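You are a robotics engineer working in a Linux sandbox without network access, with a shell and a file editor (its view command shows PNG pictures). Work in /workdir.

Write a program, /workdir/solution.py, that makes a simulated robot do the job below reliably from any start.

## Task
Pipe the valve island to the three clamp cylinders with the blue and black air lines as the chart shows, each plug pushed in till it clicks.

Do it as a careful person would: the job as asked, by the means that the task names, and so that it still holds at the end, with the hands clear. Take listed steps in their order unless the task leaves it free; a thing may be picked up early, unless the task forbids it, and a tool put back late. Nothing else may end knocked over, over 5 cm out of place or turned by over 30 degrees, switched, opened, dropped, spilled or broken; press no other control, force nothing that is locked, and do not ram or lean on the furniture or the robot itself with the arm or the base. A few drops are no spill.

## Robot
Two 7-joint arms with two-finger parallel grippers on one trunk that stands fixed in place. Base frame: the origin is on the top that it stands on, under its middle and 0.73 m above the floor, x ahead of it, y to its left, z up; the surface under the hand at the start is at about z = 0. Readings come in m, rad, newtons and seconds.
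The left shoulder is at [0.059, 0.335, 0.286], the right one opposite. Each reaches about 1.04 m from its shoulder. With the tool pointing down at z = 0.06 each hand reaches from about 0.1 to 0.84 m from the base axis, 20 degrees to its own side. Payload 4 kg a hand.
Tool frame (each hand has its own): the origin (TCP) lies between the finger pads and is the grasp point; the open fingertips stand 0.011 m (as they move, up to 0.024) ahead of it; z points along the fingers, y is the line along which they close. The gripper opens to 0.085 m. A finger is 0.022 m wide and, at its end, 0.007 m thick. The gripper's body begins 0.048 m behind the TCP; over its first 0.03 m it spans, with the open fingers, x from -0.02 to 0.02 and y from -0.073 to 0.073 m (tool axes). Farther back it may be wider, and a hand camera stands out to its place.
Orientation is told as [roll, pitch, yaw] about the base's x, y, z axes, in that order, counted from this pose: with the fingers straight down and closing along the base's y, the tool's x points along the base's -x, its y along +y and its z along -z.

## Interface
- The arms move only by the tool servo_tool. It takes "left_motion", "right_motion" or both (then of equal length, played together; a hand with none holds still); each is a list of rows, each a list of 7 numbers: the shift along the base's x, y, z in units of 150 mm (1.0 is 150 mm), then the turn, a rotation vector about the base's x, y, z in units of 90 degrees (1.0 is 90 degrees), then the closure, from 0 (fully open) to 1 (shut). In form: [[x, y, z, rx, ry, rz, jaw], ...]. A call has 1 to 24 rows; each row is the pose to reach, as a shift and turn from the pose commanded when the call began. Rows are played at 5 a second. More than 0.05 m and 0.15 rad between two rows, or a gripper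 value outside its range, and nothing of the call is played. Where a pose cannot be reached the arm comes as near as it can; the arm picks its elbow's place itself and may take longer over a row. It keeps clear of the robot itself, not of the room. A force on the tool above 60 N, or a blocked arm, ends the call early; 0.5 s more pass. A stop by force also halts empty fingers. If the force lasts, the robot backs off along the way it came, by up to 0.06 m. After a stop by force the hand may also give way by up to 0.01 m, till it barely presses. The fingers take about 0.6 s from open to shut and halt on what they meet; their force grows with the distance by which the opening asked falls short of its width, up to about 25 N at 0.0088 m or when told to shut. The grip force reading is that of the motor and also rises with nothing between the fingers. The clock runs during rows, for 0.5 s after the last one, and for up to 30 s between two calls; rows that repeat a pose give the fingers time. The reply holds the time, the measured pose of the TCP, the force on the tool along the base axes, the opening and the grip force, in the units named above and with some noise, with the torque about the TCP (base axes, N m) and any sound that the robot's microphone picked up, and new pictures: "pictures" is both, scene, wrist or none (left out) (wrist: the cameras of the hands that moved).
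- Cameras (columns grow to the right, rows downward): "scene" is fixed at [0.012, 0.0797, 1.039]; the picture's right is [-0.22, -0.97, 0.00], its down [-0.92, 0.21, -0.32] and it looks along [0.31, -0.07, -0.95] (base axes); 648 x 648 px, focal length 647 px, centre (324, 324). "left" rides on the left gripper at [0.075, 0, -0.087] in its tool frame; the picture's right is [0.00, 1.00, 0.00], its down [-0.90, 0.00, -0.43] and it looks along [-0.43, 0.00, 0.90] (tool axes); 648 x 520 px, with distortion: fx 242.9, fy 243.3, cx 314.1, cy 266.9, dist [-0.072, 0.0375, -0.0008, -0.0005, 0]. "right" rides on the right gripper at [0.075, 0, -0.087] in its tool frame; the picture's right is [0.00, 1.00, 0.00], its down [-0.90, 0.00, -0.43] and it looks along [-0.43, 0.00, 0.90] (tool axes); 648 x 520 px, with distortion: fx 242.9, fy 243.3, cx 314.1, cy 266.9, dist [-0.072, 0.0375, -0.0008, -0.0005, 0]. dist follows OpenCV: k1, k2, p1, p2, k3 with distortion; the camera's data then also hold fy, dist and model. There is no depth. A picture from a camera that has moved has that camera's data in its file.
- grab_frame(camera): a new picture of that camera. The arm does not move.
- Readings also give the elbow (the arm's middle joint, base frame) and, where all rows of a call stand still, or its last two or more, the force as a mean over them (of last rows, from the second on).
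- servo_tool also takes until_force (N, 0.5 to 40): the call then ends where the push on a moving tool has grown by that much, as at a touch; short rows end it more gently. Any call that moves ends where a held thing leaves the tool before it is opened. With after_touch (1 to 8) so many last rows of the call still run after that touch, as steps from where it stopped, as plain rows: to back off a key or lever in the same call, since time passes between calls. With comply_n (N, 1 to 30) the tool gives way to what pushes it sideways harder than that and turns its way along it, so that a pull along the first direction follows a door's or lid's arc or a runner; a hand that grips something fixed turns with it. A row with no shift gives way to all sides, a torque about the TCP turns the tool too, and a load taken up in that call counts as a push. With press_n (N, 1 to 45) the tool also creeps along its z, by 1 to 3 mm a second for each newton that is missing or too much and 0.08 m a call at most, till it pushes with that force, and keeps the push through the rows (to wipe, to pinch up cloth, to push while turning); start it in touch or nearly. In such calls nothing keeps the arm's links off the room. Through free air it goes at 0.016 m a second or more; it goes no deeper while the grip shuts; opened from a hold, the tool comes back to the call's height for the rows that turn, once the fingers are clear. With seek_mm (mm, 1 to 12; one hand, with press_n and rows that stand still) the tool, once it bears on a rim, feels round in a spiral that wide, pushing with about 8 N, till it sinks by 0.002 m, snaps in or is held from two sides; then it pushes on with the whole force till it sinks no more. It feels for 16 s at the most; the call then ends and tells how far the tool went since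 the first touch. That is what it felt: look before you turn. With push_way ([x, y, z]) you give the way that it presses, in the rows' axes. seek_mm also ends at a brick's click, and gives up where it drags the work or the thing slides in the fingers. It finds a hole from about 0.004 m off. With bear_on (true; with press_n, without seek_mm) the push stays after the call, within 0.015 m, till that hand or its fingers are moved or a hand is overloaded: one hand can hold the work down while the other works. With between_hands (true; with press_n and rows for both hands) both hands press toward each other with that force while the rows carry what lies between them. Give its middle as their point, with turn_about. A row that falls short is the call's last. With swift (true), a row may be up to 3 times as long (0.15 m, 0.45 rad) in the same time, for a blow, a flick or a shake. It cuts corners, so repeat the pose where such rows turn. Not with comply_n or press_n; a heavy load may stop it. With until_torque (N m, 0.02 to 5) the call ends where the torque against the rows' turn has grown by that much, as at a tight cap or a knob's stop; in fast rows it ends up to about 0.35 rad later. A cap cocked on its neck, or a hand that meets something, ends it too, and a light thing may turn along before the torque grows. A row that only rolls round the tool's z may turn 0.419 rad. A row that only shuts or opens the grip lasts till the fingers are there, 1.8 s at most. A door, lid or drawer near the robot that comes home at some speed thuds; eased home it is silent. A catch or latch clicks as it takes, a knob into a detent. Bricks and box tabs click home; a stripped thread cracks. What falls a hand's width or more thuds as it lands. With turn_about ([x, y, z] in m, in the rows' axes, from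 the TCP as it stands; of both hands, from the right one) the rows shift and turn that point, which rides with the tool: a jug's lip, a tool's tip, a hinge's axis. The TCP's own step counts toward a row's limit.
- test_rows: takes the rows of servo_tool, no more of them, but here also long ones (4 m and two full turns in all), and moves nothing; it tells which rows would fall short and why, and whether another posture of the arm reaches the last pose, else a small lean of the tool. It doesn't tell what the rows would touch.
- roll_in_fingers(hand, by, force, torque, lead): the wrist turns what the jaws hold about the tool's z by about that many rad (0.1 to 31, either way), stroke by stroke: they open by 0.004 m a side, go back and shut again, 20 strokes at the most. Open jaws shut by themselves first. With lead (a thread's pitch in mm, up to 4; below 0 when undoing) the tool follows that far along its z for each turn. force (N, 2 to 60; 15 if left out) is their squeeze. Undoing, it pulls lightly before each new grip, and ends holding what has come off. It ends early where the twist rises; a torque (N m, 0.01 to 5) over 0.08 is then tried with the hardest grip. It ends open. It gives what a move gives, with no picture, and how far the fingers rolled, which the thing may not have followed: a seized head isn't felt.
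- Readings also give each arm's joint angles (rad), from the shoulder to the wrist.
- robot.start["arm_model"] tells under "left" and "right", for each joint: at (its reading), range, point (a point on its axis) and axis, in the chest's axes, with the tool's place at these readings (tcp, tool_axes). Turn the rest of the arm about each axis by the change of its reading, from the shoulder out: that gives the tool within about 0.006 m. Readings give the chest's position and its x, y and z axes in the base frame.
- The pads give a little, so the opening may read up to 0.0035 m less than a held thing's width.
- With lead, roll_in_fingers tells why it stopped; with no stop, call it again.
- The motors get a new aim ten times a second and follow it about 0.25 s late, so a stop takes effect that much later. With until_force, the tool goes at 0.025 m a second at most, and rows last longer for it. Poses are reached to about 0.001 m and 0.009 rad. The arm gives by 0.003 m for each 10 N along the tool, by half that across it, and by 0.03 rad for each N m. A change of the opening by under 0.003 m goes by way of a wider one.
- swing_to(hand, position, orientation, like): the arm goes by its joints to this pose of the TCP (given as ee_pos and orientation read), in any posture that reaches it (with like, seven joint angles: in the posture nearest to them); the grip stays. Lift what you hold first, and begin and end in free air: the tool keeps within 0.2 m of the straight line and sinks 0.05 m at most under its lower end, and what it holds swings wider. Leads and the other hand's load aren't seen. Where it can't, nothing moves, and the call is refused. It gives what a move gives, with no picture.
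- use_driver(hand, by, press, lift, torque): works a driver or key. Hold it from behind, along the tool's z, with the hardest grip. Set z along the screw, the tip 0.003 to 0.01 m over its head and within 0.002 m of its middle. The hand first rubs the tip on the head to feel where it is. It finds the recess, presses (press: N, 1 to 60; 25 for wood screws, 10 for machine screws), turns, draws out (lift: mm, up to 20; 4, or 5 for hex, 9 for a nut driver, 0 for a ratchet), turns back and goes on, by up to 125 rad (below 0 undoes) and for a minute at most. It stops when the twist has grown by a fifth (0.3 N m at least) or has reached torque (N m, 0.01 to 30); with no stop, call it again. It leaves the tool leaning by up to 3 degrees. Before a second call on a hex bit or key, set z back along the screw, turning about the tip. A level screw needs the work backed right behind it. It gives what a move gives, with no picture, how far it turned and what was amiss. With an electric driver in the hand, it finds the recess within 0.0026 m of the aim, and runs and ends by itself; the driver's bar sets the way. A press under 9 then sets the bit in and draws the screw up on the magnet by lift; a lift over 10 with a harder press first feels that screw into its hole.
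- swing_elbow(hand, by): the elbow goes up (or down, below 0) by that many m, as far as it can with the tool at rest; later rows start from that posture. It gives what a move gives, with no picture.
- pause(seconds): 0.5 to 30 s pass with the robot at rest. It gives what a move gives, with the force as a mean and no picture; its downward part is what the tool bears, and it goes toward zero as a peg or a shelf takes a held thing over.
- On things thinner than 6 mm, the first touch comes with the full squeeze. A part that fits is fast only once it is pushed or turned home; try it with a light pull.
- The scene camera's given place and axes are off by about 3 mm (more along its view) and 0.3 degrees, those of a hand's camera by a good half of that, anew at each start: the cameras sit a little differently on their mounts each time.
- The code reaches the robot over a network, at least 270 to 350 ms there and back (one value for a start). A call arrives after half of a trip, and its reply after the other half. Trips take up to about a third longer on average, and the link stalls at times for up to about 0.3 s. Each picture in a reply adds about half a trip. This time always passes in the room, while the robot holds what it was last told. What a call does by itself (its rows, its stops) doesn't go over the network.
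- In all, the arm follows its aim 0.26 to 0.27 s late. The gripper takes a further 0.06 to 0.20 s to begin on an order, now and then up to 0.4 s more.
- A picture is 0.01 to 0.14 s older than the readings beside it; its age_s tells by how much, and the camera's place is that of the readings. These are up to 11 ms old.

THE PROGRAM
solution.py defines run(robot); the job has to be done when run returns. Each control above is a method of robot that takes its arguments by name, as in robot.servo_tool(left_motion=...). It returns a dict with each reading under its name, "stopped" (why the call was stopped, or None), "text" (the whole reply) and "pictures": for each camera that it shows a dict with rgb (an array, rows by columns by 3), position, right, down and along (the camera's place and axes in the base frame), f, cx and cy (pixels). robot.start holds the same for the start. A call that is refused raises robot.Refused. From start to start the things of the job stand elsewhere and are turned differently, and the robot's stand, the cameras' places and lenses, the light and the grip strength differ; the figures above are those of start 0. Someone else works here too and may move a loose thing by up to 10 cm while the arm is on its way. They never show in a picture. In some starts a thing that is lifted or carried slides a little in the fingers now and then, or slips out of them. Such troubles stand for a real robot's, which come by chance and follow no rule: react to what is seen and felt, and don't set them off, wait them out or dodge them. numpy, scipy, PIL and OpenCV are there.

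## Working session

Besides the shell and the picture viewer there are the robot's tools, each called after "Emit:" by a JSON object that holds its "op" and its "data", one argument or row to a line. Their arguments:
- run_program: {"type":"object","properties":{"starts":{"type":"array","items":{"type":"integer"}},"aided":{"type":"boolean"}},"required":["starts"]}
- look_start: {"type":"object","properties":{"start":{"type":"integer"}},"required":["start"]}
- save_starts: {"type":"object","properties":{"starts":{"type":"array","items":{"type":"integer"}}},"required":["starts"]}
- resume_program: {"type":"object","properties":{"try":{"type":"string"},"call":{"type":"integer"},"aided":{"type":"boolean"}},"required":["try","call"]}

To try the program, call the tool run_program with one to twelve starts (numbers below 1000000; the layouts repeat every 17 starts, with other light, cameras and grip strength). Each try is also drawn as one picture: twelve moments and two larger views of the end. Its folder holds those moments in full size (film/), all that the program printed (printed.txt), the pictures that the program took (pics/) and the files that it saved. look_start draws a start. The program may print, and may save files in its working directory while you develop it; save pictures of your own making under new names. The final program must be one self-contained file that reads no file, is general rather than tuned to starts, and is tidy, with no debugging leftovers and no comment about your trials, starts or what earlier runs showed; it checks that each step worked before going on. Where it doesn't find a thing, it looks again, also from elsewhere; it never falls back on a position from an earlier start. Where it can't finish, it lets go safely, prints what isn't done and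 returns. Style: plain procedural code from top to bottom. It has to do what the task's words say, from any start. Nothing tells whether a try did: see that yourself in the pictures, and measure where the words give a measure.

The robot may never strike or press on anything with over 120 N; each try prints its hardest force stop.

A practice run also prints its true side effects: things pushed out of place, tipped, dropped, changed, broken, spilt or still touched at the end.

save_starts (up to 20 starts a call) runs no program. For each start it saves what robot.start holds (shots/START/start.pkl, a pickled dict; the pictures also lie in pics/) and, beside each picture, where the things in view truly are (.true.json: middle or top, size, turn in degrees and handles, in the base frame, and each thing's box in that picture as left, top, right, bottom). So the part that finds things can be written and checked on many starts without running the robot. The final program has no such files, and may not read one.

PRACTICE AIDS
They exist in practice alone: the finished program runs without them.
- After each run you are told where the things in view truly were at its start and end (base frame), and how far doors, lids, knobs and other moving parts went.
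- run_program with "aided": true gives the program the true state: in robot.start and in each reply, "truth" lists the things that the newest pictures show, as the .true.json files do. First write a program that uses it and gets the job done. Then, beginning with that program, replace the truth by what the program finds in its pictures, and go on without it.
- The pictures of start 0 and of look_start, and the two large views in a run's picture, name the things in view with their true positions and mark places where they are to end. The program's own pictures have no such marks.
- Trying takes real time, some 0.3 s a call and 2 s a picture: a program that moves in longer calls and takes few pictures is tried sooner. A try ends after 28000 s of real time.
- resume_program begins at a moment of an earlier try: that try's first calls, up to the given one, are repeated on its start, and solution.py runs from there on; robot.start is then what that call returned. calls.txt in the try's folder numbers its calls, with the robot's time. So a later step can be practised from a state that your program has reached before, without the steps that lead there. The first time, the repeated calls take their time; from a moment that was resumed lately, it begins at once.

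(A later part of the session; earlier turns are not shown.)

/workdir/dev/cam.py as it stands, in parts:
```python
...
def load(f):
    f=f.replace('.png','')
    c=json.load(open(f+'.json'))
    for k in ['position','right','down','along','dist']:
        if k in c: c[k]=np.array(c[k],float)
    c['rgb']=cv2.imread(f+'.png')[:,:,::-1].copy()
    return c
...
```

```bash
cd /workdir; cat dev/p2_table.py; cat dev/ev1.py; cat dev/base.py; cat dev/mont.py; cat solution.py
```

```text
# ---------------------------------------------------------------- the table from above

def top_view(views, xs, ys, height):
    """The views redrawn on a level plane at 1 mm a cell: rows run along x, columns along y."""
    x, y = np.meshgrid(np.arange(xs[0], xs[1], 0.001), np.arange(ys[0], ys[1], 0.001), indexing="ij")
    points = np.stack([x, y, np.full_like(x, height)], axis=-1)
    layers = []
    for view in views:
        pixels = project(view, points)
        distance = np.where(in_sight(view, pixels), np.linalg.norm(points - view["position"], axis=-1), np.inf)
        layers.append((sample(view["rgb"], pixels), distance))
    nearest = np.min([distance for _, distance in layers], axis=0)
    return x, y, [(rgb, np.isfinite(distance), np.isfinite(distance) & (distance <= nearest)) for rgb, distance in layers]


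def off_table(cell, x, y):
    """Where the unit, the wall, the arms' feet and the post stand."""
    across = y - cell["unit"][1]
    taken = (x > cell["unit"][0] + 0.001) & (across > UNIT_ENDS[0] - 0.03) & (across < UNIT_ENDS[1] + 0.01)
    feet = np.hypot(x - 0.06, np.abs(y) - 0.33) < 0.052
    return taken | feet | (y > cell["wall"] - 0.012) | ((x < 0.105) & (np.abs(y) < 0.06))


def map_table(cell, views, xs, ys, height=BODY_FLAT):
    """Maps of how dark and how blue each cell is, against the table around it."""
    x, y, layers = top_view(views, xs, ys, height)
    table = {"origin": np.array([xs[0], ys[0]]), "seen": np.zeros(x.shape, bool)}
    ratio = np.ones(x.shape + (3,), np.float32)
    for rgb, seen, nearest in layers:
        seen &= ~off_table(cell, x, y)
        if not seen.any():
            continue
        filled = cv2.blur(rgb * seen[..., None], (91, 91)) / (cv2.blur(seen.astype(np.float32), (91, 91))[..., None] + 1e-4)
        rgb = np.where(seen[..., None], rgb, filled).clip(0, 255)
        closed = cv2.morphologyEx(cv2.GaussianBlur(rgb, (0, 0), 1.5), cv2.MORPH_CLOSE, np.ones((21, 21), np.uint8))
        ground = np.maximum(cv2.blur(closed, (7, 7)), cv2.medianBlur(rgb.astype(np.uint8), 51))
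        ratio[nearest & seen] = (rgb / (ground + 1))[nearest & seen]
        table["seen"] |= seen
    table["dark"] = (1 - ratio[..., 0]).clip(0, 1)
    table["tint"] = (ratio[..., 2] - ratio[..., 0]).clip(0, 1)
    table["blue"] = np.minimum(table["dark"], 1.5 * table["tint"])
    table["black"] = (table["dark"] - 1.5 * table["tint"]).clip(0, 1)
    return table


def read_map(table, layer, points):
    """Values of a map at an array (n, m, 2) of places (x, y)."""
    return sample(table[layer], ((points - table["origin"]) / 0.001)[..., ::-1])


def patch(along, across):
    """A grid of (along, across) offsets in mm, mirrored about the axis, in m."""
    return np.array([(a, s * c) for a in along for c in across for s in (-1, 1)]) / 1000


def around(poses, offsets):
    """The offsets set out from each pose (x, y, yaw)."""
    ahead, left = heading(poses[:, 2:3]), heading(poses[:, 2:3] + np.pi / 2)
    return poses[:, None, :2] + ahead * offsets[:, :1] + left * offsets[:, 1:]


def fit_plug(table, colour, place):
    """The pose of a plug's body near place, and how like a plug it is."""
    inside = np.vstack([patch(range(-10, 11, 4), (1, 4)), patch(range(-10, 11, 2), (6.5,)), patch((-11.5, 11.5), (1, 3))])
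    outside = np.vstack([patch(range(-10, 11, 2), (10,)), patch((-17, 17), (6, 8))])

    def score(poses):
        body = np.minimum(read_map(table, colour, around(poses, inside)), 0.55)
        rim = np.minimum(read_map(table, colour, around(poses, outside)), 0.55)
        return body.mean(axis=1) - 0.8 * rim.mean(axis=1)

    yaws = np.arange(0, np.pi, np.pi / 18)
    first = np.column_stack([np.tile(place, (len(yaws), 1)), yaws])
    return refine(score, first[np.argmax(score(first))], [0.005, 0.005, 0.5])


def tail_strength(table, colour, pose):
    """How plainly a tube leaves the body at the back of this pose."""
    bends, shifts = np.meshgrid(np.linspace(-14, 14, 15), np.linspace(-0.002, 0.002, 3))
    back = np.arange(0.022, 0.05, 0.002)
    sideways = shifts.reshape(-1, 1) + bends.reshape(-1, 1) * (back - 0.012) ** 2
    offsets = np.stack([-np.broadcast_to(back, sideways.shape), sideways], axis=-1).reshape(-1, 2)
    values = read_map(table, colour + " tube", around(pose[None], offsets)).reshape(sideways.shape)
    return float((values.mean(axis=1) - 0.006 * np.abs(bends.ravel())).max())


def find_plugs(table):
    """The plugs that lie on the table, each with its colour, place and the yaw that its stem points to."""
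    plugs = []
    for colour in ("blue", "black"):
        wide = cv2.morphologyEx(table["dark"], cv2.MORPH_OPEN, cv2.getStructuringElement(cv2.MORPH_ELLIPSE, (15, 15)))
        table[colour + " tube"] = (np.minimum(table[colour], table["dark"] - 0.7 * wide) / 0.35).clip(0, 1)
        core = cv2.erode(cv2.blur(table[colour], (3, 3)), cv2.getStructuringElement(cv2.MORPH_ELLIPSE, (9, 9)))
        core = cv2.GaussianBlur(core, (0, 0), 3)
        for _ in range(14):
            cell = np.unravel_index(np.argmax(core), core.shape)
            if core[cell] < 0.16:
                break
            cv2.circle(core, (int(cell[1]), int(cell[0])), 12, 0, -1)
            pose, fit = fit_plug(table, colour, table["origin"] + np.array(cell) * 0.001)
            ends = [pose, pose + [0, 0, np.pi]]
            tails = [tail_strength(table, colour, end) for end in ends]
            pose = ends[int(np.argmax(tails))]
            plugs.append({"colour": colour, "place": pose[:2], "yaw": wrap(pose[2]), "fit": fit,
                          "tail": max(tails), "lead": abs(tails[0] - tails[1])})
    kept = []
    for plug in sorted(plugs, key=lambda p: -p["fit"]):
        if plug["fit"] > 0.2 and all(np.linalg.norm(plug["place"] - p["place"]) > 0.0135 for p in kept):
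            kept.append(plug)
    return kept
import pickle,time,sys,json
exec(open('dev/p1_core.py').read()+open('dev/p2_table.py').read())
U={0:(.478,-.171),1:(.475,-.174),2:(.477,-.223),3:(.4765,-.126),4:(.4785,-.074),5:(.4745,-.174),6:(.4275,-.127),7:(.4235,-.172),8:(.4255,-.223)}
def draw(table,plugs,sc=1):
    im=np.dstack([255-255*table['black'],255-255*table['dark'],255-255*table['dark']]).clip(0,255).astype(np.uint8); im[~table['seen']]=(200,230,230)
    im=cv2.resize(im,None,fx=sc,fy=sc)
    for p in plugs:
        f=lambda q: tuple((((q-table['origin'])/0.001+.5)*sc)[::-1].astype(int))
        cv2.arrowedLine(im,f(p['place']),f(p['place']+0.035*heading(p['yaw'])),(0,0,255),1)
    return im[::-1,::-1]
outs=[];E=[]
for i in range(9):
    log=pickle.load(open(f'runs/006_start{i}/log.pkl','rb')); st=pickle.load(open(f'shots/{i}/start.pkl','rb'))
    T={}
    for _,r in log:
        for t in r['truth']:
            if 'plug' in t['name']: T[tuple(t['centre'])]=t
    def err(p):
        t=min(T.values(),key=lambda t:np.linalg.norm(t['centre'][:2]-p['place'])); yaw=np.radians(t['yaw']+90); d=p['place']-t['centre'][:2]
        return np.array([d@heading(yaw)*1000,d@heading(yaw+np.pi/2)*1000,np.degrees(wrap(p['yaw']-yaw))]),t
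    mount={h:fit_mount([make_view(r,h,CAMERA_MOUNT) for r in [st,log[2][1],log[0][1]]]) for h in HANDS}
    cell={'unit':U[i],'wall':U[i][1]+0.70}
    t0=time.time()
    table=map_table(cell,[make_view(log[0][1],h,mount[h]) for h in HANDS],(0.09,0.52),(U[i][1]-0.42,cell['wall']))
    plugs=find_plugs(table)
    print(i,'mounts',[np.round((mount[h]-CAMERA_MOUNT)*1000,1).tolist() for h in HANDS],len(plugs),'t %.2f'%(time.time()-t0),'fit',np.round(sorted(p['fit'] for p in plugs)[:3],2),'tail',np.round(min(p['tail'] for p in plugs),2),'lead',np.round(sorted(p['lead'] for p in plugs)[:3],2))
    for p in plugs:
        e,t=err(p)
        if abs(e[0]+6)>5 or abs(e[1])>4 or abs(e[2])>8: print('    ',p['colour'],np.round(p['place'],3),round(np.degrees(p['yaw'])),np.round(e,1),round(p['fit'],2))
    outs.append(draw(table,plugs))
    for n,r in log[3:]:
        for h in r['pictures']:
            v=make_view(r,h,mount[h]); c=v['tcp']
            tb=map_table(cell,[v],(c[0]-.09,c[0]+.09),(c[1]-.09,c[1]+.09)); ps=find_plugs(tb)
            if not ps: print('   none'); continue
            p=min(ps,key=lambda p:np.linalg.norm(p['place']-c[:2])); e,t=err(p); E.append(np.r_[e,p['fit'],p['lead'],i,h=='left'])
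E=np.array(E); np.set_printoptions(suppress=True,linewidth=150); print(np.round(np.median(E,0),2),np.round(E.std(0),2)); print(np.round(E[np.argsort(-abs(E[:,:2]-np.median(E,0)[:2]).max(1))[:6]],2))
H=min(o.shape[1] for o in outs)
cv2.imwrite('v/a.png',cv2.resize(np.vstack([np.hstack([o[:,:H] for o in outs[k:k+2]]) for k in (0,3,7)]),None,fx=.8,fy=.8,interpolation=cv2.INTER_AREA))
import numpy as np, cv2, time, pickle
from scipy.spatial.transform import Rotation as Rot
DOWN = np.diag([-1.0, 1.0, -1.0])
S = {"jaw": {"left": 0.0, "right": 0.0}}
def rot(yaw=0, tilt=0):
    return Rot.from_euler("yz", [-tilt, yaw], degrees=True).as_matrix() @ DOWN
def pose(h, r=None):
    r = r or S["r"]
    return np.array(r[h + "_ee_pos"]), Rot.from_euler("xyz", r[h + "_orientation"]).as_matrix() @ DOWN
def move(robot, goals, step=0.04, turn=0.13, pictures="none", hold=0, **kw):
    # goals: hand -> (p, R, gap)
    d = {}
    n = 1
    for h, (p, R, gap) in goals.items():
        p0, R0 = pose(h)
        dp = np.zeros(3) if p is None else np.array(p) - p0
        dr = np.zeros(3) if R is None else Rot.from_matrix(R @ R0.T).as_rotvec()
        if gap is not None: S["jaw"][h] = float(np.clip(1 - gap / 0.085, 0, 1))
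        d[h] = (dp, dr)
        n = max(n, int(np.ceil(np.linalg.norm(dp) / step)), int(np.ceil(np.linalg.norm(dr) / turn)))
    k = 0
    while k < n:
        m = min(24 - hold, n - k)
        a = {}
        for h, (dp, dr) in d.items():
            rows = [list(map(float, np.r_[dp * (i + 1) / n / 0.15, dr * (i + 1) / n / (np.pi / 2), S["jaw"][h]])) for i in range(m)]
            a[h + "_motion"] = rows + [rows[-1]] * hold
        k += m
        t = time.time()
        S["r"] = robot.servo_tool(pictures=pictures if k == n else "none", **a, **kw)
        r = S["r"]
        print("move", m, "rows real %.1f" % (time.time() - t), "clock", r["clock"], r["stopped"], *[(h, r[h + "_ee_pos"], r[h + "_orientation"], r[h + "_ft_force"], r[h + "_finger_gap"]) for h in goals], flush=True)
        if r["stopped"]: print(r["text"]); break
    return S["r"]
def truth(r, near, d=0.06):
    for t in r.get("truth", []) if isinstance(r.get("truth"), list) else r.get("truth", {}).get("things", []):
        if "plug" in t["name"] and np.linalg.norm(np.array(t["centre"]) - near) < d:
            print("   truth", t["name"], t["centre"], "rel", np.round(np.array(t["centre"]) - near, 4), t.get("yaw"), t.get("tilt"), t.get("foot_top_z"))
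def rel(robot, h, d, n=1, gap=None, hold=0, pictures="none", **kw):
    if gap is not None: S["jaw"][h] = float(np.clip(1 - gap / 0.085, 0, 1))
    rows = [[*map(float, np.array(d) * (i + 1) / n / 0.15), 0, 0, 0, S["jaw"][h]] for i in range(n)]
    S["r"] = r = robot.servo_tool(**{h + "_motion": rows + [rows[-1]] * hold}, pictures=pictures, **kw)
    print("rel", d, kw, "clock", r["clock"], r["stopped"], r[h + "_ee_pos"], r[h + "_orientation"], "F", r[h + "_ft_force"], "T", r[h + "_torque"], "gap", r[h + "_finger_gap"], r[h + "_gripper_force"], {k: v for k, v in r.items() if k not in robot.start and "allow" not in k})
    extra = [l for l in r["text"].split("\n") if not l.startswith(("left", "right", "chest", "clock"))]
    if extra: print("   TEXT", extra)
    if pictures != "none": truth(r, np.array(r[h + "_ee_pos"]))
    return r
import sys,cv2,numpy as np
# usage: mont.py out cols scale files...
out,cols,sc=sys.argv[1],int(sys.argv[2]),float(sys.argv[3])
ims=[]
for f in sys.argv[4:]:
    crop=None
    if ':' in f: f,c=f.split(':'); crop=list(map(int,c.split(',')))
    im=cv2.imread(f)
    if im.shape[:2]==(520,648): im=im[::-1,::-1]
    if crop: im=im[crop[1]:crop[3],crop[0]:crop[2]]
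    im=cv2.resize(im,None,fx=sc,fy=sc,interpolation=cv2.INTER_CUBIC if sc>1 else cv2.INTER_AREA)
    cv2.putText(im,f.split('/')[-1][:-4],(3,12),0,0.45,(0,255,255),1)
    ims.append(im)
H=max(i.shape[0] for i in ims);W=max(i.shape[1] for i in ims)
ims=[np.pad(i,((0,H-i.shape[0]),(0,W-i.shape[1]),(0,0))) for i in ims]
while len(ims)%cols: ims.append(ims[0]*0)
cv2.imwrite(out,np.vstack([np.hstack(ims[k:k+cols]) for k in range(0,len(ims),cols)]))
import numpy as np, cv2, time, pickle
from scipy.spatial.transform import Rotation as Rot
DOWN = np.diag([-1.0, 1.0, -1.0])
S = {"jaw": {"left": 0.0, "right": 0.0}}
def rot(yaw=0, tilt=0):
    return Rot.from_euler("yz", [-tilt, yaw], degrees=True).as_matrix() @ DOWN
def pose(h, r=None):
    r = r or S["r"]
    return np.array(r[h + "_ee_pos"]), Rot.from_euler("xyz", r[h + "_orientation"]).as_matrix() @ DOWN
def move(robot, goals, step=0.04, turn=0.13, pictures="none", hold=0, **kw):
    # goals: hand -> (p, R, gap)
    d = {}
    n = 1
    for h, (p, R, gap) in goals.items():
        p0, R0 = pose(h)
        dp = np.zeros(3) if p is None else np.array(p) - p0
        dr = np.zeros(3) if R is None else Rot.from_matrix(R @ R0.T).as_rotvec()
        if gap is not None: S["jaw"][h] = float(np.clip(1 - gap / 0.085, 0, 1))
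        d[h] = (dp, dr)
        n = max(n, int(np.ceil(np.linalg.norm(dp) / step)), int(np.ceil(np.linalg.norm(dr) / turn)))
    k = 0
    while k < n:
        m = min(24 - hold, n - k)
        a = {}
        for h, (dp, dr) in d.items():
            rows = [list(map(float, np.r_[dp * (i + 1) / n / 0.15, dr * (i + 1) / n / (np.pi / 2), S["jaw"][h]])) for i in range(m)]
            a[h + "_motion"] = rows + [rows[-1]] * hold
        k += m
        t = time.time()
        S["r"] = robot.servo_tool(pictures=pictures if k == n else "none", **a, **kw)
        r = S["r"]
        print("move", m, "rows real %.1f" % (time.time() - t), "clock", r["clock"], r["stopped"], *[(h, r[h + "_ee_pos"], r[h + "_orientation"], r[h + "_ft_force"], r[h + "_finger_gap"]) for h in goals], flush=True)
        if r["stopped"]: print(r["text"]); break
    return S["r"]
def truth(r, near, d=0.06):
    for t in r.get("truth", []) if isinstance(r.get("truth"), list) else r.get("truth", {}).get("things", []):
        if "plug" in t["name"] and np.linalg.norm(np.array(t["centre"]) - near) < d:
            print("   truth", t["name"], t["centre"], "rel", np.round(np.array(t["centre"]) - near, 4), t.get("yaw"), t.get("tilt"), t.get("foot_top_z"))
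def rel(robot, h, d, n=1, gap=None, hold=0, pictures="none", **kw):
    if gap is not None: S["jaw"][h] = float(np.clip(1 - gap / 0.085, 0, 1))
    rows = [[*map(float, np.array(d) * (i + 1) / n / 0.15), 0, 0, 0, S["jaw"][h]] for i in range(n)]
    S["r"] = r = robot.servo_tool(**{h + "_motion": rows + [rows[-1]] * hold}, pictures=pictures, **kw)
    print("rel", d, kw, "clock", r["clock"], r["stopped"], r[h + "_ee_pos"], r[h + "_orientation"], "F", r[h + "_ft_force"], "T", r[h + "_torque"], "gap", r[h + "_finger_gap"], r[h + "_gripper_force"], {k: v for k, v in r.items() if k not in robot.start and "allow" not in k})
    extra = [l for l in r["text"].split("\n") if not l.startswith(("left", "right", "chest", "clock"))]
    if extra: print("   TEXT", extra)
    if pictures != "none": truth(r, np.array(r[h + "_ee_pos"]))
    return r
def run(robot):
    S["r"] = robot.start
    def show(n,r):
        print(n,r["clock"],r["stopped"],r["left_ee_pos"],r["left_orientation"],r["left_joint angles"],r["left_elbow"],{k:v for k,v in r.items() if k not in robot.start})
    r=robot.test_rows(left_motion=[[-0.5,0,-1,0,0,0,0],[-1.8,0.7,-2.1,0,0,1,0]]); print(r)
    r=robot.test_rows(left_motion=[[-0.5,0,-1,0,0,0,0]]); print(r)
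    S["r"]=r=robot.swing_to(hand="left",position=[0.31,0.15,0.29],orientation=[0,0,0],like=[0.6,0.1,0,1.9,0,1.1,2.5]); show("swing",r)
    for k in range(3):
        S["r"]=r=robot.servo_tool(left_motion=[[0,0,0,0,0,0,0]]*10,pictures="none"); show("still",r)
    for k in range(4):
        r=move(robot,{"left":([0.31,0.15,0.10 if k%2==0 else 0.29],rot(0,0),None)}); show("updown",r)
    S["r"]=r=robot.swing_to(hand="left",position=[0.31,0.15,0.29],orientation=[0,0,0],like=[1.2,0.3,0.7,1.9,0,1.1,2.7]); show("swing",r)
    for k in range(4):
        r=move(robot,{"left":([0.42,0.15,0.10] if k%2==0 else [0.35,0.3,0.1],rot(0 if k%2==0 else 90,0),None)}); show("carry",r)
    S["r"]=r=robot.swing_elbow(hand="left",by=0.05); show("elbow",r)
    S["r"]=r=robot.swing_to(hand="left",position=[0.42,0.15,0.1],orientation=[0,0,0],like=[0.5,0.6,0,1.9,0,0.7,2.7]); show("swing",r)
    S["r"]=r=robot.swing_to(hand="left",position=[0.43,0.15,0.1],orientation=[0,0,0],like=[0.5,0.6,0,1.9,0,0.7,2.7]); show("swing",r)
```

```bash
cd /workdir; python3 dev/ev1.py | cut -c1-200; python3 dev/mont.py v/b.png 2 0.9 runs/006_start0/pics/*right.png | head; ls runs/006_start0/pics; python3 - <<'E'
import pickle
st=pickle.load(open('shots/0/start.pkl','rb'))
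print(st.keys()); 
import pprint; pprint.pprint(st['arm_model'],width=200,compact=True)
E
```

```text
0 mounts [[0.1, -0.4, 1.4], [2.0, -1.3, -1.4]] 12 t 0.39 fit [0.34 0.36 0.37] tail 0.96 lead [0.83 0.84 0.84]
     blue [ 0.432 -0.332] -77 [97.9 37.7 -3.3] 0.47
     blue [0.368 0.173] 121 [-56.  -73.5  29.3] 0.41
1 mounts [[-1.8, 0.9, 1.5], [-1.3, 0.3, 2.3]] 13 t 0.33 fit [0.24 0.33 0.35] tail 0.84 lead [0.14 0.8  0.83]
     blue [ 0.423 -0.29 ] -85 [-61.3  55.9   4.4] 0.46
     blue [0.442 0.235] 90 [ 48.2 -70.2   0.9] 0.42
     blue [ 0.434 -0.125] 100 [-97.6   7.4 164.3] 0.24
2 mounts [[-0.2, -0.8, 3.7], [-0.9, -0.3, 1.6]] 12 t 0.33 fit [0.28 0.37 0.37] tail 0.93 lead [0.77 0.83 0.88]
     blue [ 0.361 -0.287] -86 [ 36.9 -85.    2.5] 0.44
     blue [0.345 0.241] 90 [-60.9 -63.2   2. ] 0.41
3 mounts [[-1.6, 1.7, 3.9], [2.4, 1.7, -2.9]] 13 t 0.32 fit [0.3  0.35 0.39] tail 0.94 lead [0.02 0.8  0.83]
     blue [0.427 0.278] 86 [-75.6  35.4  -2.6] 0.47
     blue [ 0.404 -0.248] -93 [ 3.1 71.6 -6.4] 0.46
     black [0.225 0.207] 95 [-46.2 -33.4  15.1] 0.3
4 mounts [[-1.9, 0.7, 2.8], [-1.0, 0.7, 3.0]] 12 t 0.35 fit [0.35 0.36 0.41] tail 0.94 lead [0.78 0.83 0.83]
     blue [ 0.41 -0.19] -90 [-69.3  14.3   9. ] 0.49
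     blue [0.362 0.332] 87 [-27.5 -58.    1.6] 0.47
5 mounts [[-0.7, -1.5, -2.7], [0.3, 1.4, -0.7]] 13 t 0.33 fit [0.29 0.33 0.34] tail 0.36 lead [0.12 0.83 0.86]
     blue [0.374 0.28 ] 99 [ 54.5 -57.2  17.1] 0.46
     blue [ 0.458 -0.241] -82 [ 22.1 132.9   5.2] 0.43
     black [ 0.468 -0.075] -91 [-182.9   40.9  157.9] 0.29
6 mounts [[0.3, -0.6, 0.6], [-0.7, 2.3, 3.7]] 12 t 0.31 fit [0.39 0.41 0.42] tail 0.95 lead [0.63 0.79 0.82]
     blue [ 0.368 -0.276] -84 [-31.  -37.    4.2] 0.45
     blue [0.316 0.249] 95 [18.1 74.3  2.5] 0.41
7 mounts [[-1.5, 1.5, 0.4], [-1.3, -0.5, -1.4]] 13 t 0.29 fit [0.25 0.31 0.34] tail 0.61 lead [0.02 0.12 0.18]
     blue [0.377 0.222] 104 [52.2 20.8 14.2] 0.41
     blue [ 0.308 -0.272] -71 [56.6 -4.1 29.2] 0.38
     blue [0.393 0.162] -65 [  -7.9    5.3 -155.3] 0.34
     blue [0.392 0.129] -85 [ -40.6    5.5 -175.2] 0.31
     blue [0.387 0.092] -106 [-77.5  10.6 163.7] 0.25
8 mounts [[1.9, -1.0, -0.3], [0.3, -0.2, -1.2]] 15 t 0.31 fit [0.27 0.31 0.31] tail 0.91 lead [0.02 0.26 0.3 ]
     blue [0.414 0.223] 90 [-90.7 -56.3  -5.1] 0.48
     blue [ 0.382 -0.305] -90 [ 72.5 -40.8  -9.1] 0.47
     black [0.203 0.004] 110 [-79.8 -56.7  52.7] 0.31
     blue [ 0.4   -0.164] -83 [-63.8  -1.3  -2.3] 0.31
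     blue [ 0.388 -0.084] -66 [-144.6   -0.8   14.8] 0.27
[-5.46  0.01  0.43  0.45  0.88  4.    0.5 ] [13.   12.64  5.22  0.07  0.15  2.56  0.5 ]
[[ 18.55  74.26   3.13   0.48   0.57   6.     1.  ]
 [ 57.    -4.87  29.31   0.54   0.96   7.     0.  ]
 [-40.54   6.68  -0.04   0.35   0.15   7.     1.  ]
 [-14.5    0.37   3.01   0.38   0.99   3.     1.  ]
 [ -3.52  -0.48   1.31   0.5    0.91   0.     0.  ]
 [ -3.82   0.34   0.48   0.54   0.97   4.     0.  ]]
000_left.json
000_left.png
000_right.json
000_right.png
000_scene.json
000_scene.png
001_left.json
001_left.png
001_right.json
001_right.png
002_left.json
002_left.png
002_right.json
002_right.png
003_left.json
003_left.png
003_right.json
003_right.png
005_left.json
005_left.png
005_right.json
005_right.png
006_left.json
006_left.png
006_right.json
006_right.png
dict_keys(['stopped', 'text', 'clock', 'left_ee_pos', 'left_orientation', 'left_ft_force', 'left_torque', 'left_finger_gap', 'left_gripper_force', 'left_joint angles', 'left_elbow', 'right_ee_pos', 'right_orientation', 'right_ft_force', 'right_torque', 'right_finger_gap', 'right_gripper_force', 'right_joint angles', 'right_elbow', 'chest position', 'chest axes', 'pictures', 'arm_model'])
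{'left': {'at': [-0.11362, 0.26704, -0.67562, 1.50029, 0.16738, 1.43274, 2.57384],
          'axis': [[0.0, 0.0, -1.0], [-0.1134, 0.9936, 0.0], [0.2621, 0.0299, 0.9646], [0.5109, 0.8437, -0.165], [0.8352, -0.5326, -0.1374], [0.5377, 0.8431, 0.0], [0.0002, -0.0001, -1.0]],
          'point': [[0.06, 0.33, -0.1283], [0.0594, 0.3353, 0.0], [0.1138, 0.348, 0.203], [0.1657, 0.3489, 0.4069], [0.3365, 0.2325, 0.3794], [0.4249, 0.1759, 0.3648], [0.4248, 0.1758, 0.1973]],
          'range': [[-3.05433, 3.05433], [-2.19911, 2.19911], [-3.05433, 3.05433], [0.03491, 2.53073], [-3.05433, 3.05433], [-2.04204, 2.04204], [-3.05433, 3.05433]],
          'slides': [False, False, False, False, False, False, False],
          'tcp': [0.4248, 0.1758, 0.0553],
          'tool_axes': [[-1.0, 0.0, -0.0002], [0.0, 1.0, -0.0001], [0.0002, -0.0001, -1.0]]},
 'right': {'at': [0.01274, 0.38083, -0.68295, 1.48894, 0.24243, 1.35787, 2.42967],
           'axis': [[0.0, 0.0, 1.0], [-0.0128, 0.9999, 0.0], [-0.3717, -0.0048, -0.9284], [-0.5958, 0.7681, 0.2346], [-0.74, -0.6385, 0.2114], [-0.6533, 0.7571, 0.0], [0.0, 0.0, 1.0]],
           'point': [[0.06, -0.33, -0.1283], [0.0601, -0.3354, 0.0], [0.1383, -0.3407, 0.1953], [0.2127, -0.3348, 0.3921], [0.3632, -0.1969, 0.3496], [0.4415, -0.1291, 0.3272],
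                     [0.4413, -0.129, 0.1597]],
           'range': [[-3.05433, 3.05433], [-2.19911, 2.19911], [-3.05433, 3.05433], [0.03491, 2.53073], [-3.05433, 3.05433], [-2.04204, 2.04204], [-3.05433, 3.05433]],
           'slides': [False, False, False, False, False, False, False],
           'tcp': [0.4413, -0.129, 0.0177],
           'tool_axes': [[-1.0, -0.0001, 0.0], [-0.0001, 1.0, 0.0], [0.0, 0.0, -1.0]]}}
```

View /workdir/v/a.png

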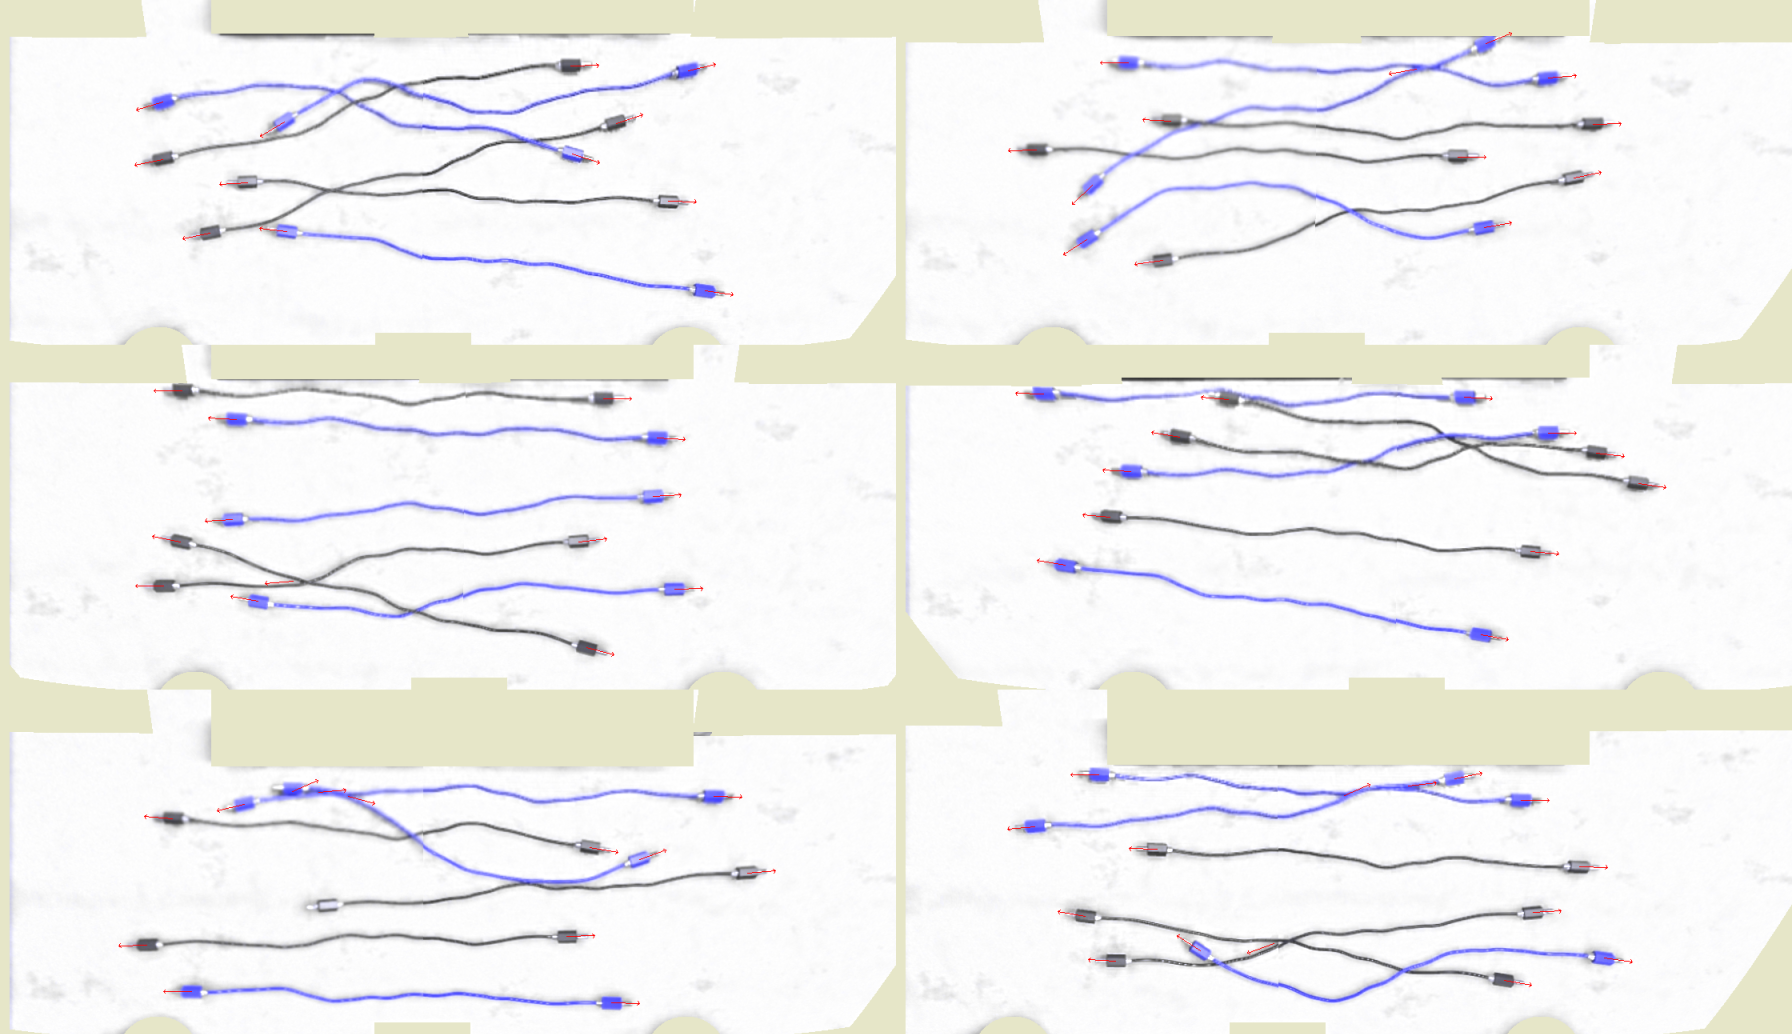

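View /workdir/v/b.png

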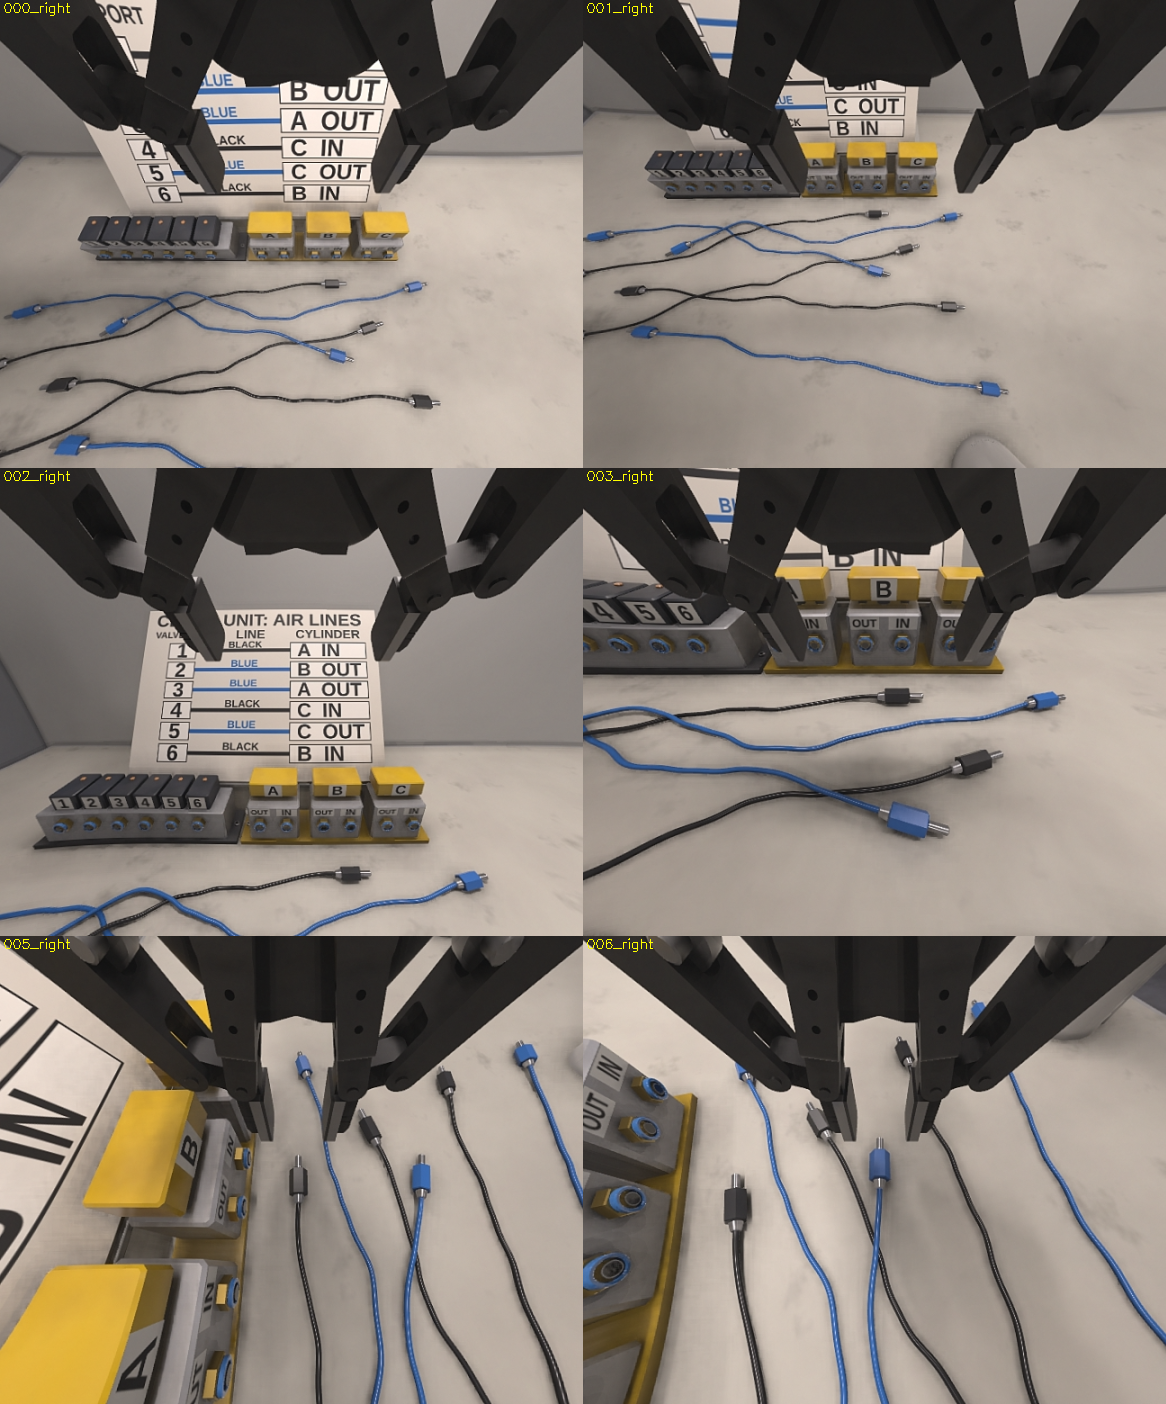

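```bash
cd /workdir; python3 - <<'E'
import pickle,numpy as np
for i in range(17):
    st=pickle.load(open(f'shots/{i}/start.pkl','rb'))
    print(i,*[ (np.round(st[h+'_ee_pos'],2).tolist(),np.round(st[h+'_joint angles'],1).tolist(),round(st[h+'_elbow'][1],2)) for h in ('left','right')], st['chest position'][2], np.abs(st['left_orientation']).max())
E
ls runs/003_start0/pics | grep png | tr '\n' ' '; python3 dev/mont.py v/b.png 3 2.5 runs/003_start0/pics/01[0-9]_left.png:230,110,440,330
```

```text
0 ([0.42, 0.18, 0.34], [-0.1, 0.3, -0.7, 1.5, 0.2, 1.4, 2.6], 0.35) ([0.44, -0.13, 0.3], [0.0, 0.4, -0.7, 1.5, 0.2, 1.4, 2.4], -0.33) 0.2858 0.0
1 ([0.4, 0.23, 0.3], [-0.3, 0.2, -0.7, 1.7, 0.1, 1.3, 2.7], 0.35) ([0.37, -0.09, 0.34], [0.4, 0.2, -0.3, 1.5, 0.1, 1.4, 2.4], -0.3) 0.2858 0.0
2 ([0.43, 0.16, 0.3], [-0.0, 0.3, -0.7, 1.6, 0.2, 1.3, 2.5], 0.34) ([0.47, -0.28, 0.3], [-0.7, 0.5, -1.3, 1.5, 0.5, 1.4, 2.5], -0.47) 0.2859 0.0
3 ([0.53, 0.49, 0.28], [0.2, 0.6, 0.8, 1.3, -0.4, 1.4, -2.5], 0.3) ([0.37, -0.06, 0.35], [0.6, 0.3, -0.2, 1.4, 0.0, 1.4, 2.4], -0.28) 0.2857 0.0
4 ([0.43, 0.33, 0.33], [-0.9, 0.6, -1.6, 1.6, 0.6, 1.6, 2.4], 0.54) ([0.45, -0.08, 0.29], [0.3, 0.4, -0.5, 1.4, 0.2, 1.3, 2.4], -0.29) 0.286 0.002
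5 ([0.48, 0.26, 0.29], [-0.3, 0.4, -0.7, 1.6, 0.2, 1.3, 2.7], 0.38) ([0.37, -0.09, 0.37], [0.4, 0.2, -0.3, 1.4, 0.1, 1.5, 2.4], -0.3) 0.2857 0.0
6 ([0.43, 0.45, 0.31], [0.1, 0.2, 0.6, 1.6, -0.1, 1.3, -2.7], 0.33) ([0.38, 0.0, 0.38], [0.8, 0.4, 0.0, 1.2, -0.0, 1.6, 2.3], -0.23) 0.2859 0.0
7 ([0.55, 0.34, 0.28], [0.6, 0.6, 1.1, 1.4, -0.5, 1.4, -2.7], 0.21) ([0.36, -0.11, 0.37], [0.2, 0.2, -0.5, 1.5, 0.1, 1.5, 2.4], -0.32) 0.2858 0.0
8 ([0.42, 0.2, 0.37], [-0.5, 0.4, -1.4, 1.5, 0.4, 1.6, 2.3], 0.43) ([0.5, -0.22, 0.29], [-0.4, 0.6, -1.1, 1.5, 0.5, 1.4, 2.4], -0.43) 0.2857 0.002
9 ([0.5, 0.22, 0.31], [-0.4, 0.6, -1.2, 1.4, 0.5, 1.5, 2.4], 0.43) ([0.49, -0.24, 0.31], [-0.5, 0.5, -1.1, 1.4, 0.4, 1.4, 2.5], -0.42) 0.2858 0.002
10 ([0.42, 0.18, 0.35], [-0.0, 0.2, -0.5, 1.5, 0.1, 1.5, 2.6], 0.34) ([0.37, -0.08, 0.36], [0.5, 0.2, -0.3, 1.5, 0.1, 1.5, 2.4], -0.29) 0.2858 0.0
11 ([0.44, 0.32, 0.35], [-0.9, 0.4, -1.3, 1.5, 0.4, 1.5, 2.7], 0.46) ([0.37, -0.04, 0.33], [0.7, 0.3, -0.1, 1.5, 0.0, 1.4, 2.4], -0.26) 0.2858 0.002
12 ([0.43, 0.16, 0.31], [-0.3, 0.4, -1.1, 1.5, 0.4, 1.4, 2.3], 0.39) ([0.42, -0.2, 0.34], [-0.5, 0.4, -1.2, 1.5, 0.4, 1.5, 2.4], -0.41) 0.2858 0.0
13 ([0.39, 0.24, 0.37], [0.0, 0.1, -0.2, 1.6, 0.0, 1.5, 2.9], 0.33) ([0.44, -0.15, 0.32], [-0.1, 0.3, -0.7, 1.5, 0.2, 1.4, 2.5], -0.34) 0.286 0.001
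14 ([0.44, 0.13, 0.33], [-0.0, 0.4, -0.8, 1.4, 0.3, 1.5, 2.4], 0.34) ([0.45, -0.3, 0.33], [-0.8, 0.6, -1.5, 1.5, 0.6, 1.6, 2.5], -0.5) 0.2858 0.0
15 ([0.45, 0.31, 0.35], [-0.8, 0.4, -1.3, 1.5, 0.4, 1.5, 2.7], 0.46) ([0.37, -0.07, 0.38], [0.7, 0.2, -0.0, 1.4, 0.0, 1.5, 2.4], -0.28) 0.2858 0.002
16 ([0.44, 0.31, 0.34], [-0.8, 0.4, -1.3, 1.5, 0.4, 1.5, 2.6], 0.47) ([0.37, -0.08, 0.33], [0.4, 0.2, -0.3, 1.6, 0.1, 1.4, 2.4], -0.3) 0.2859 0.002
000_left.png 000_right.png 000_scene.png 013_left.png 014_left.png 016_left.png 017_left.png 017_scene.png 018_left.png 018_scene.png 019_left.png 019_right.png 019_scene.png [ WARN:0@0.007] global loadsave.cpp:275 findDecoder imread_('runs/003_start0/pics/01[0-9]_left.png'): can't open/read file: check file path/integrity
Traceback (most recent call last):
  File "/workdir/dev/mont.py", line 9, in <module>
    if im.shape[:2]==(520,648): im=im[::-1,::-1]
       ^^^^^^^^
AttributeError: 'NoneType' object has no attribute 'shape'
```

View /workdir/v/b.png

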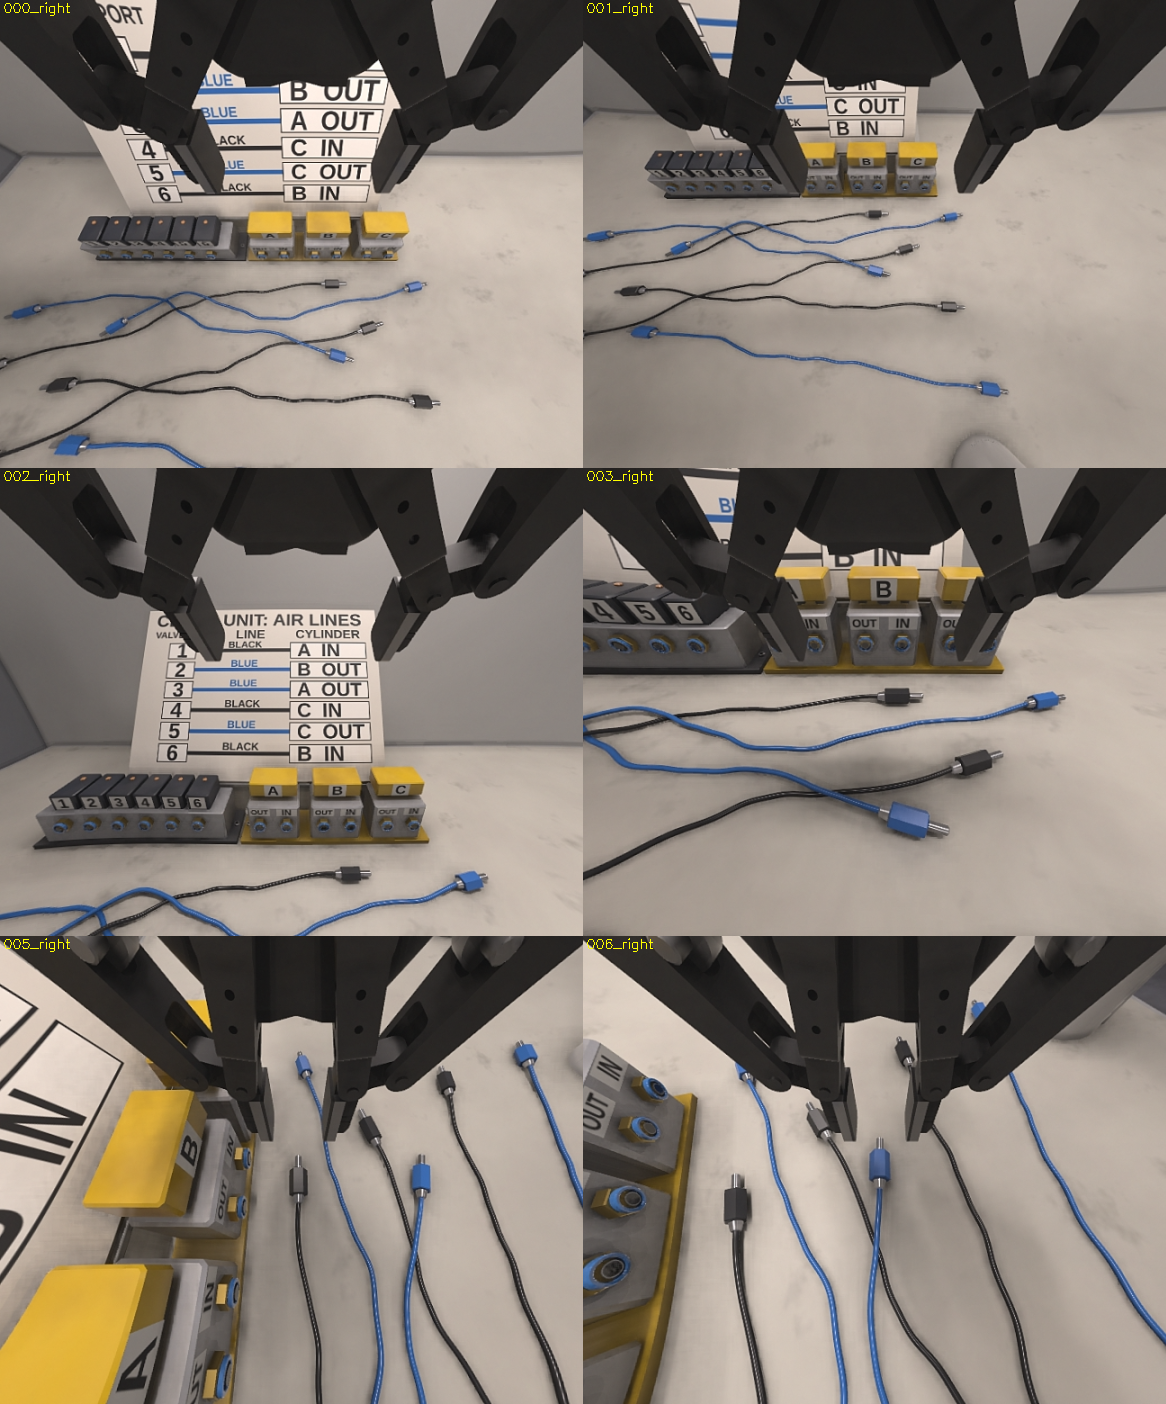

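```bash
cd /workdir; python3 dev/mont.py v/b.png 3 3 $(for n in 014 016 017 018 019; do echo runs/003_start0/pics/${n}_left.png:250,130,420,310; done)
```

```text
(no output)
```

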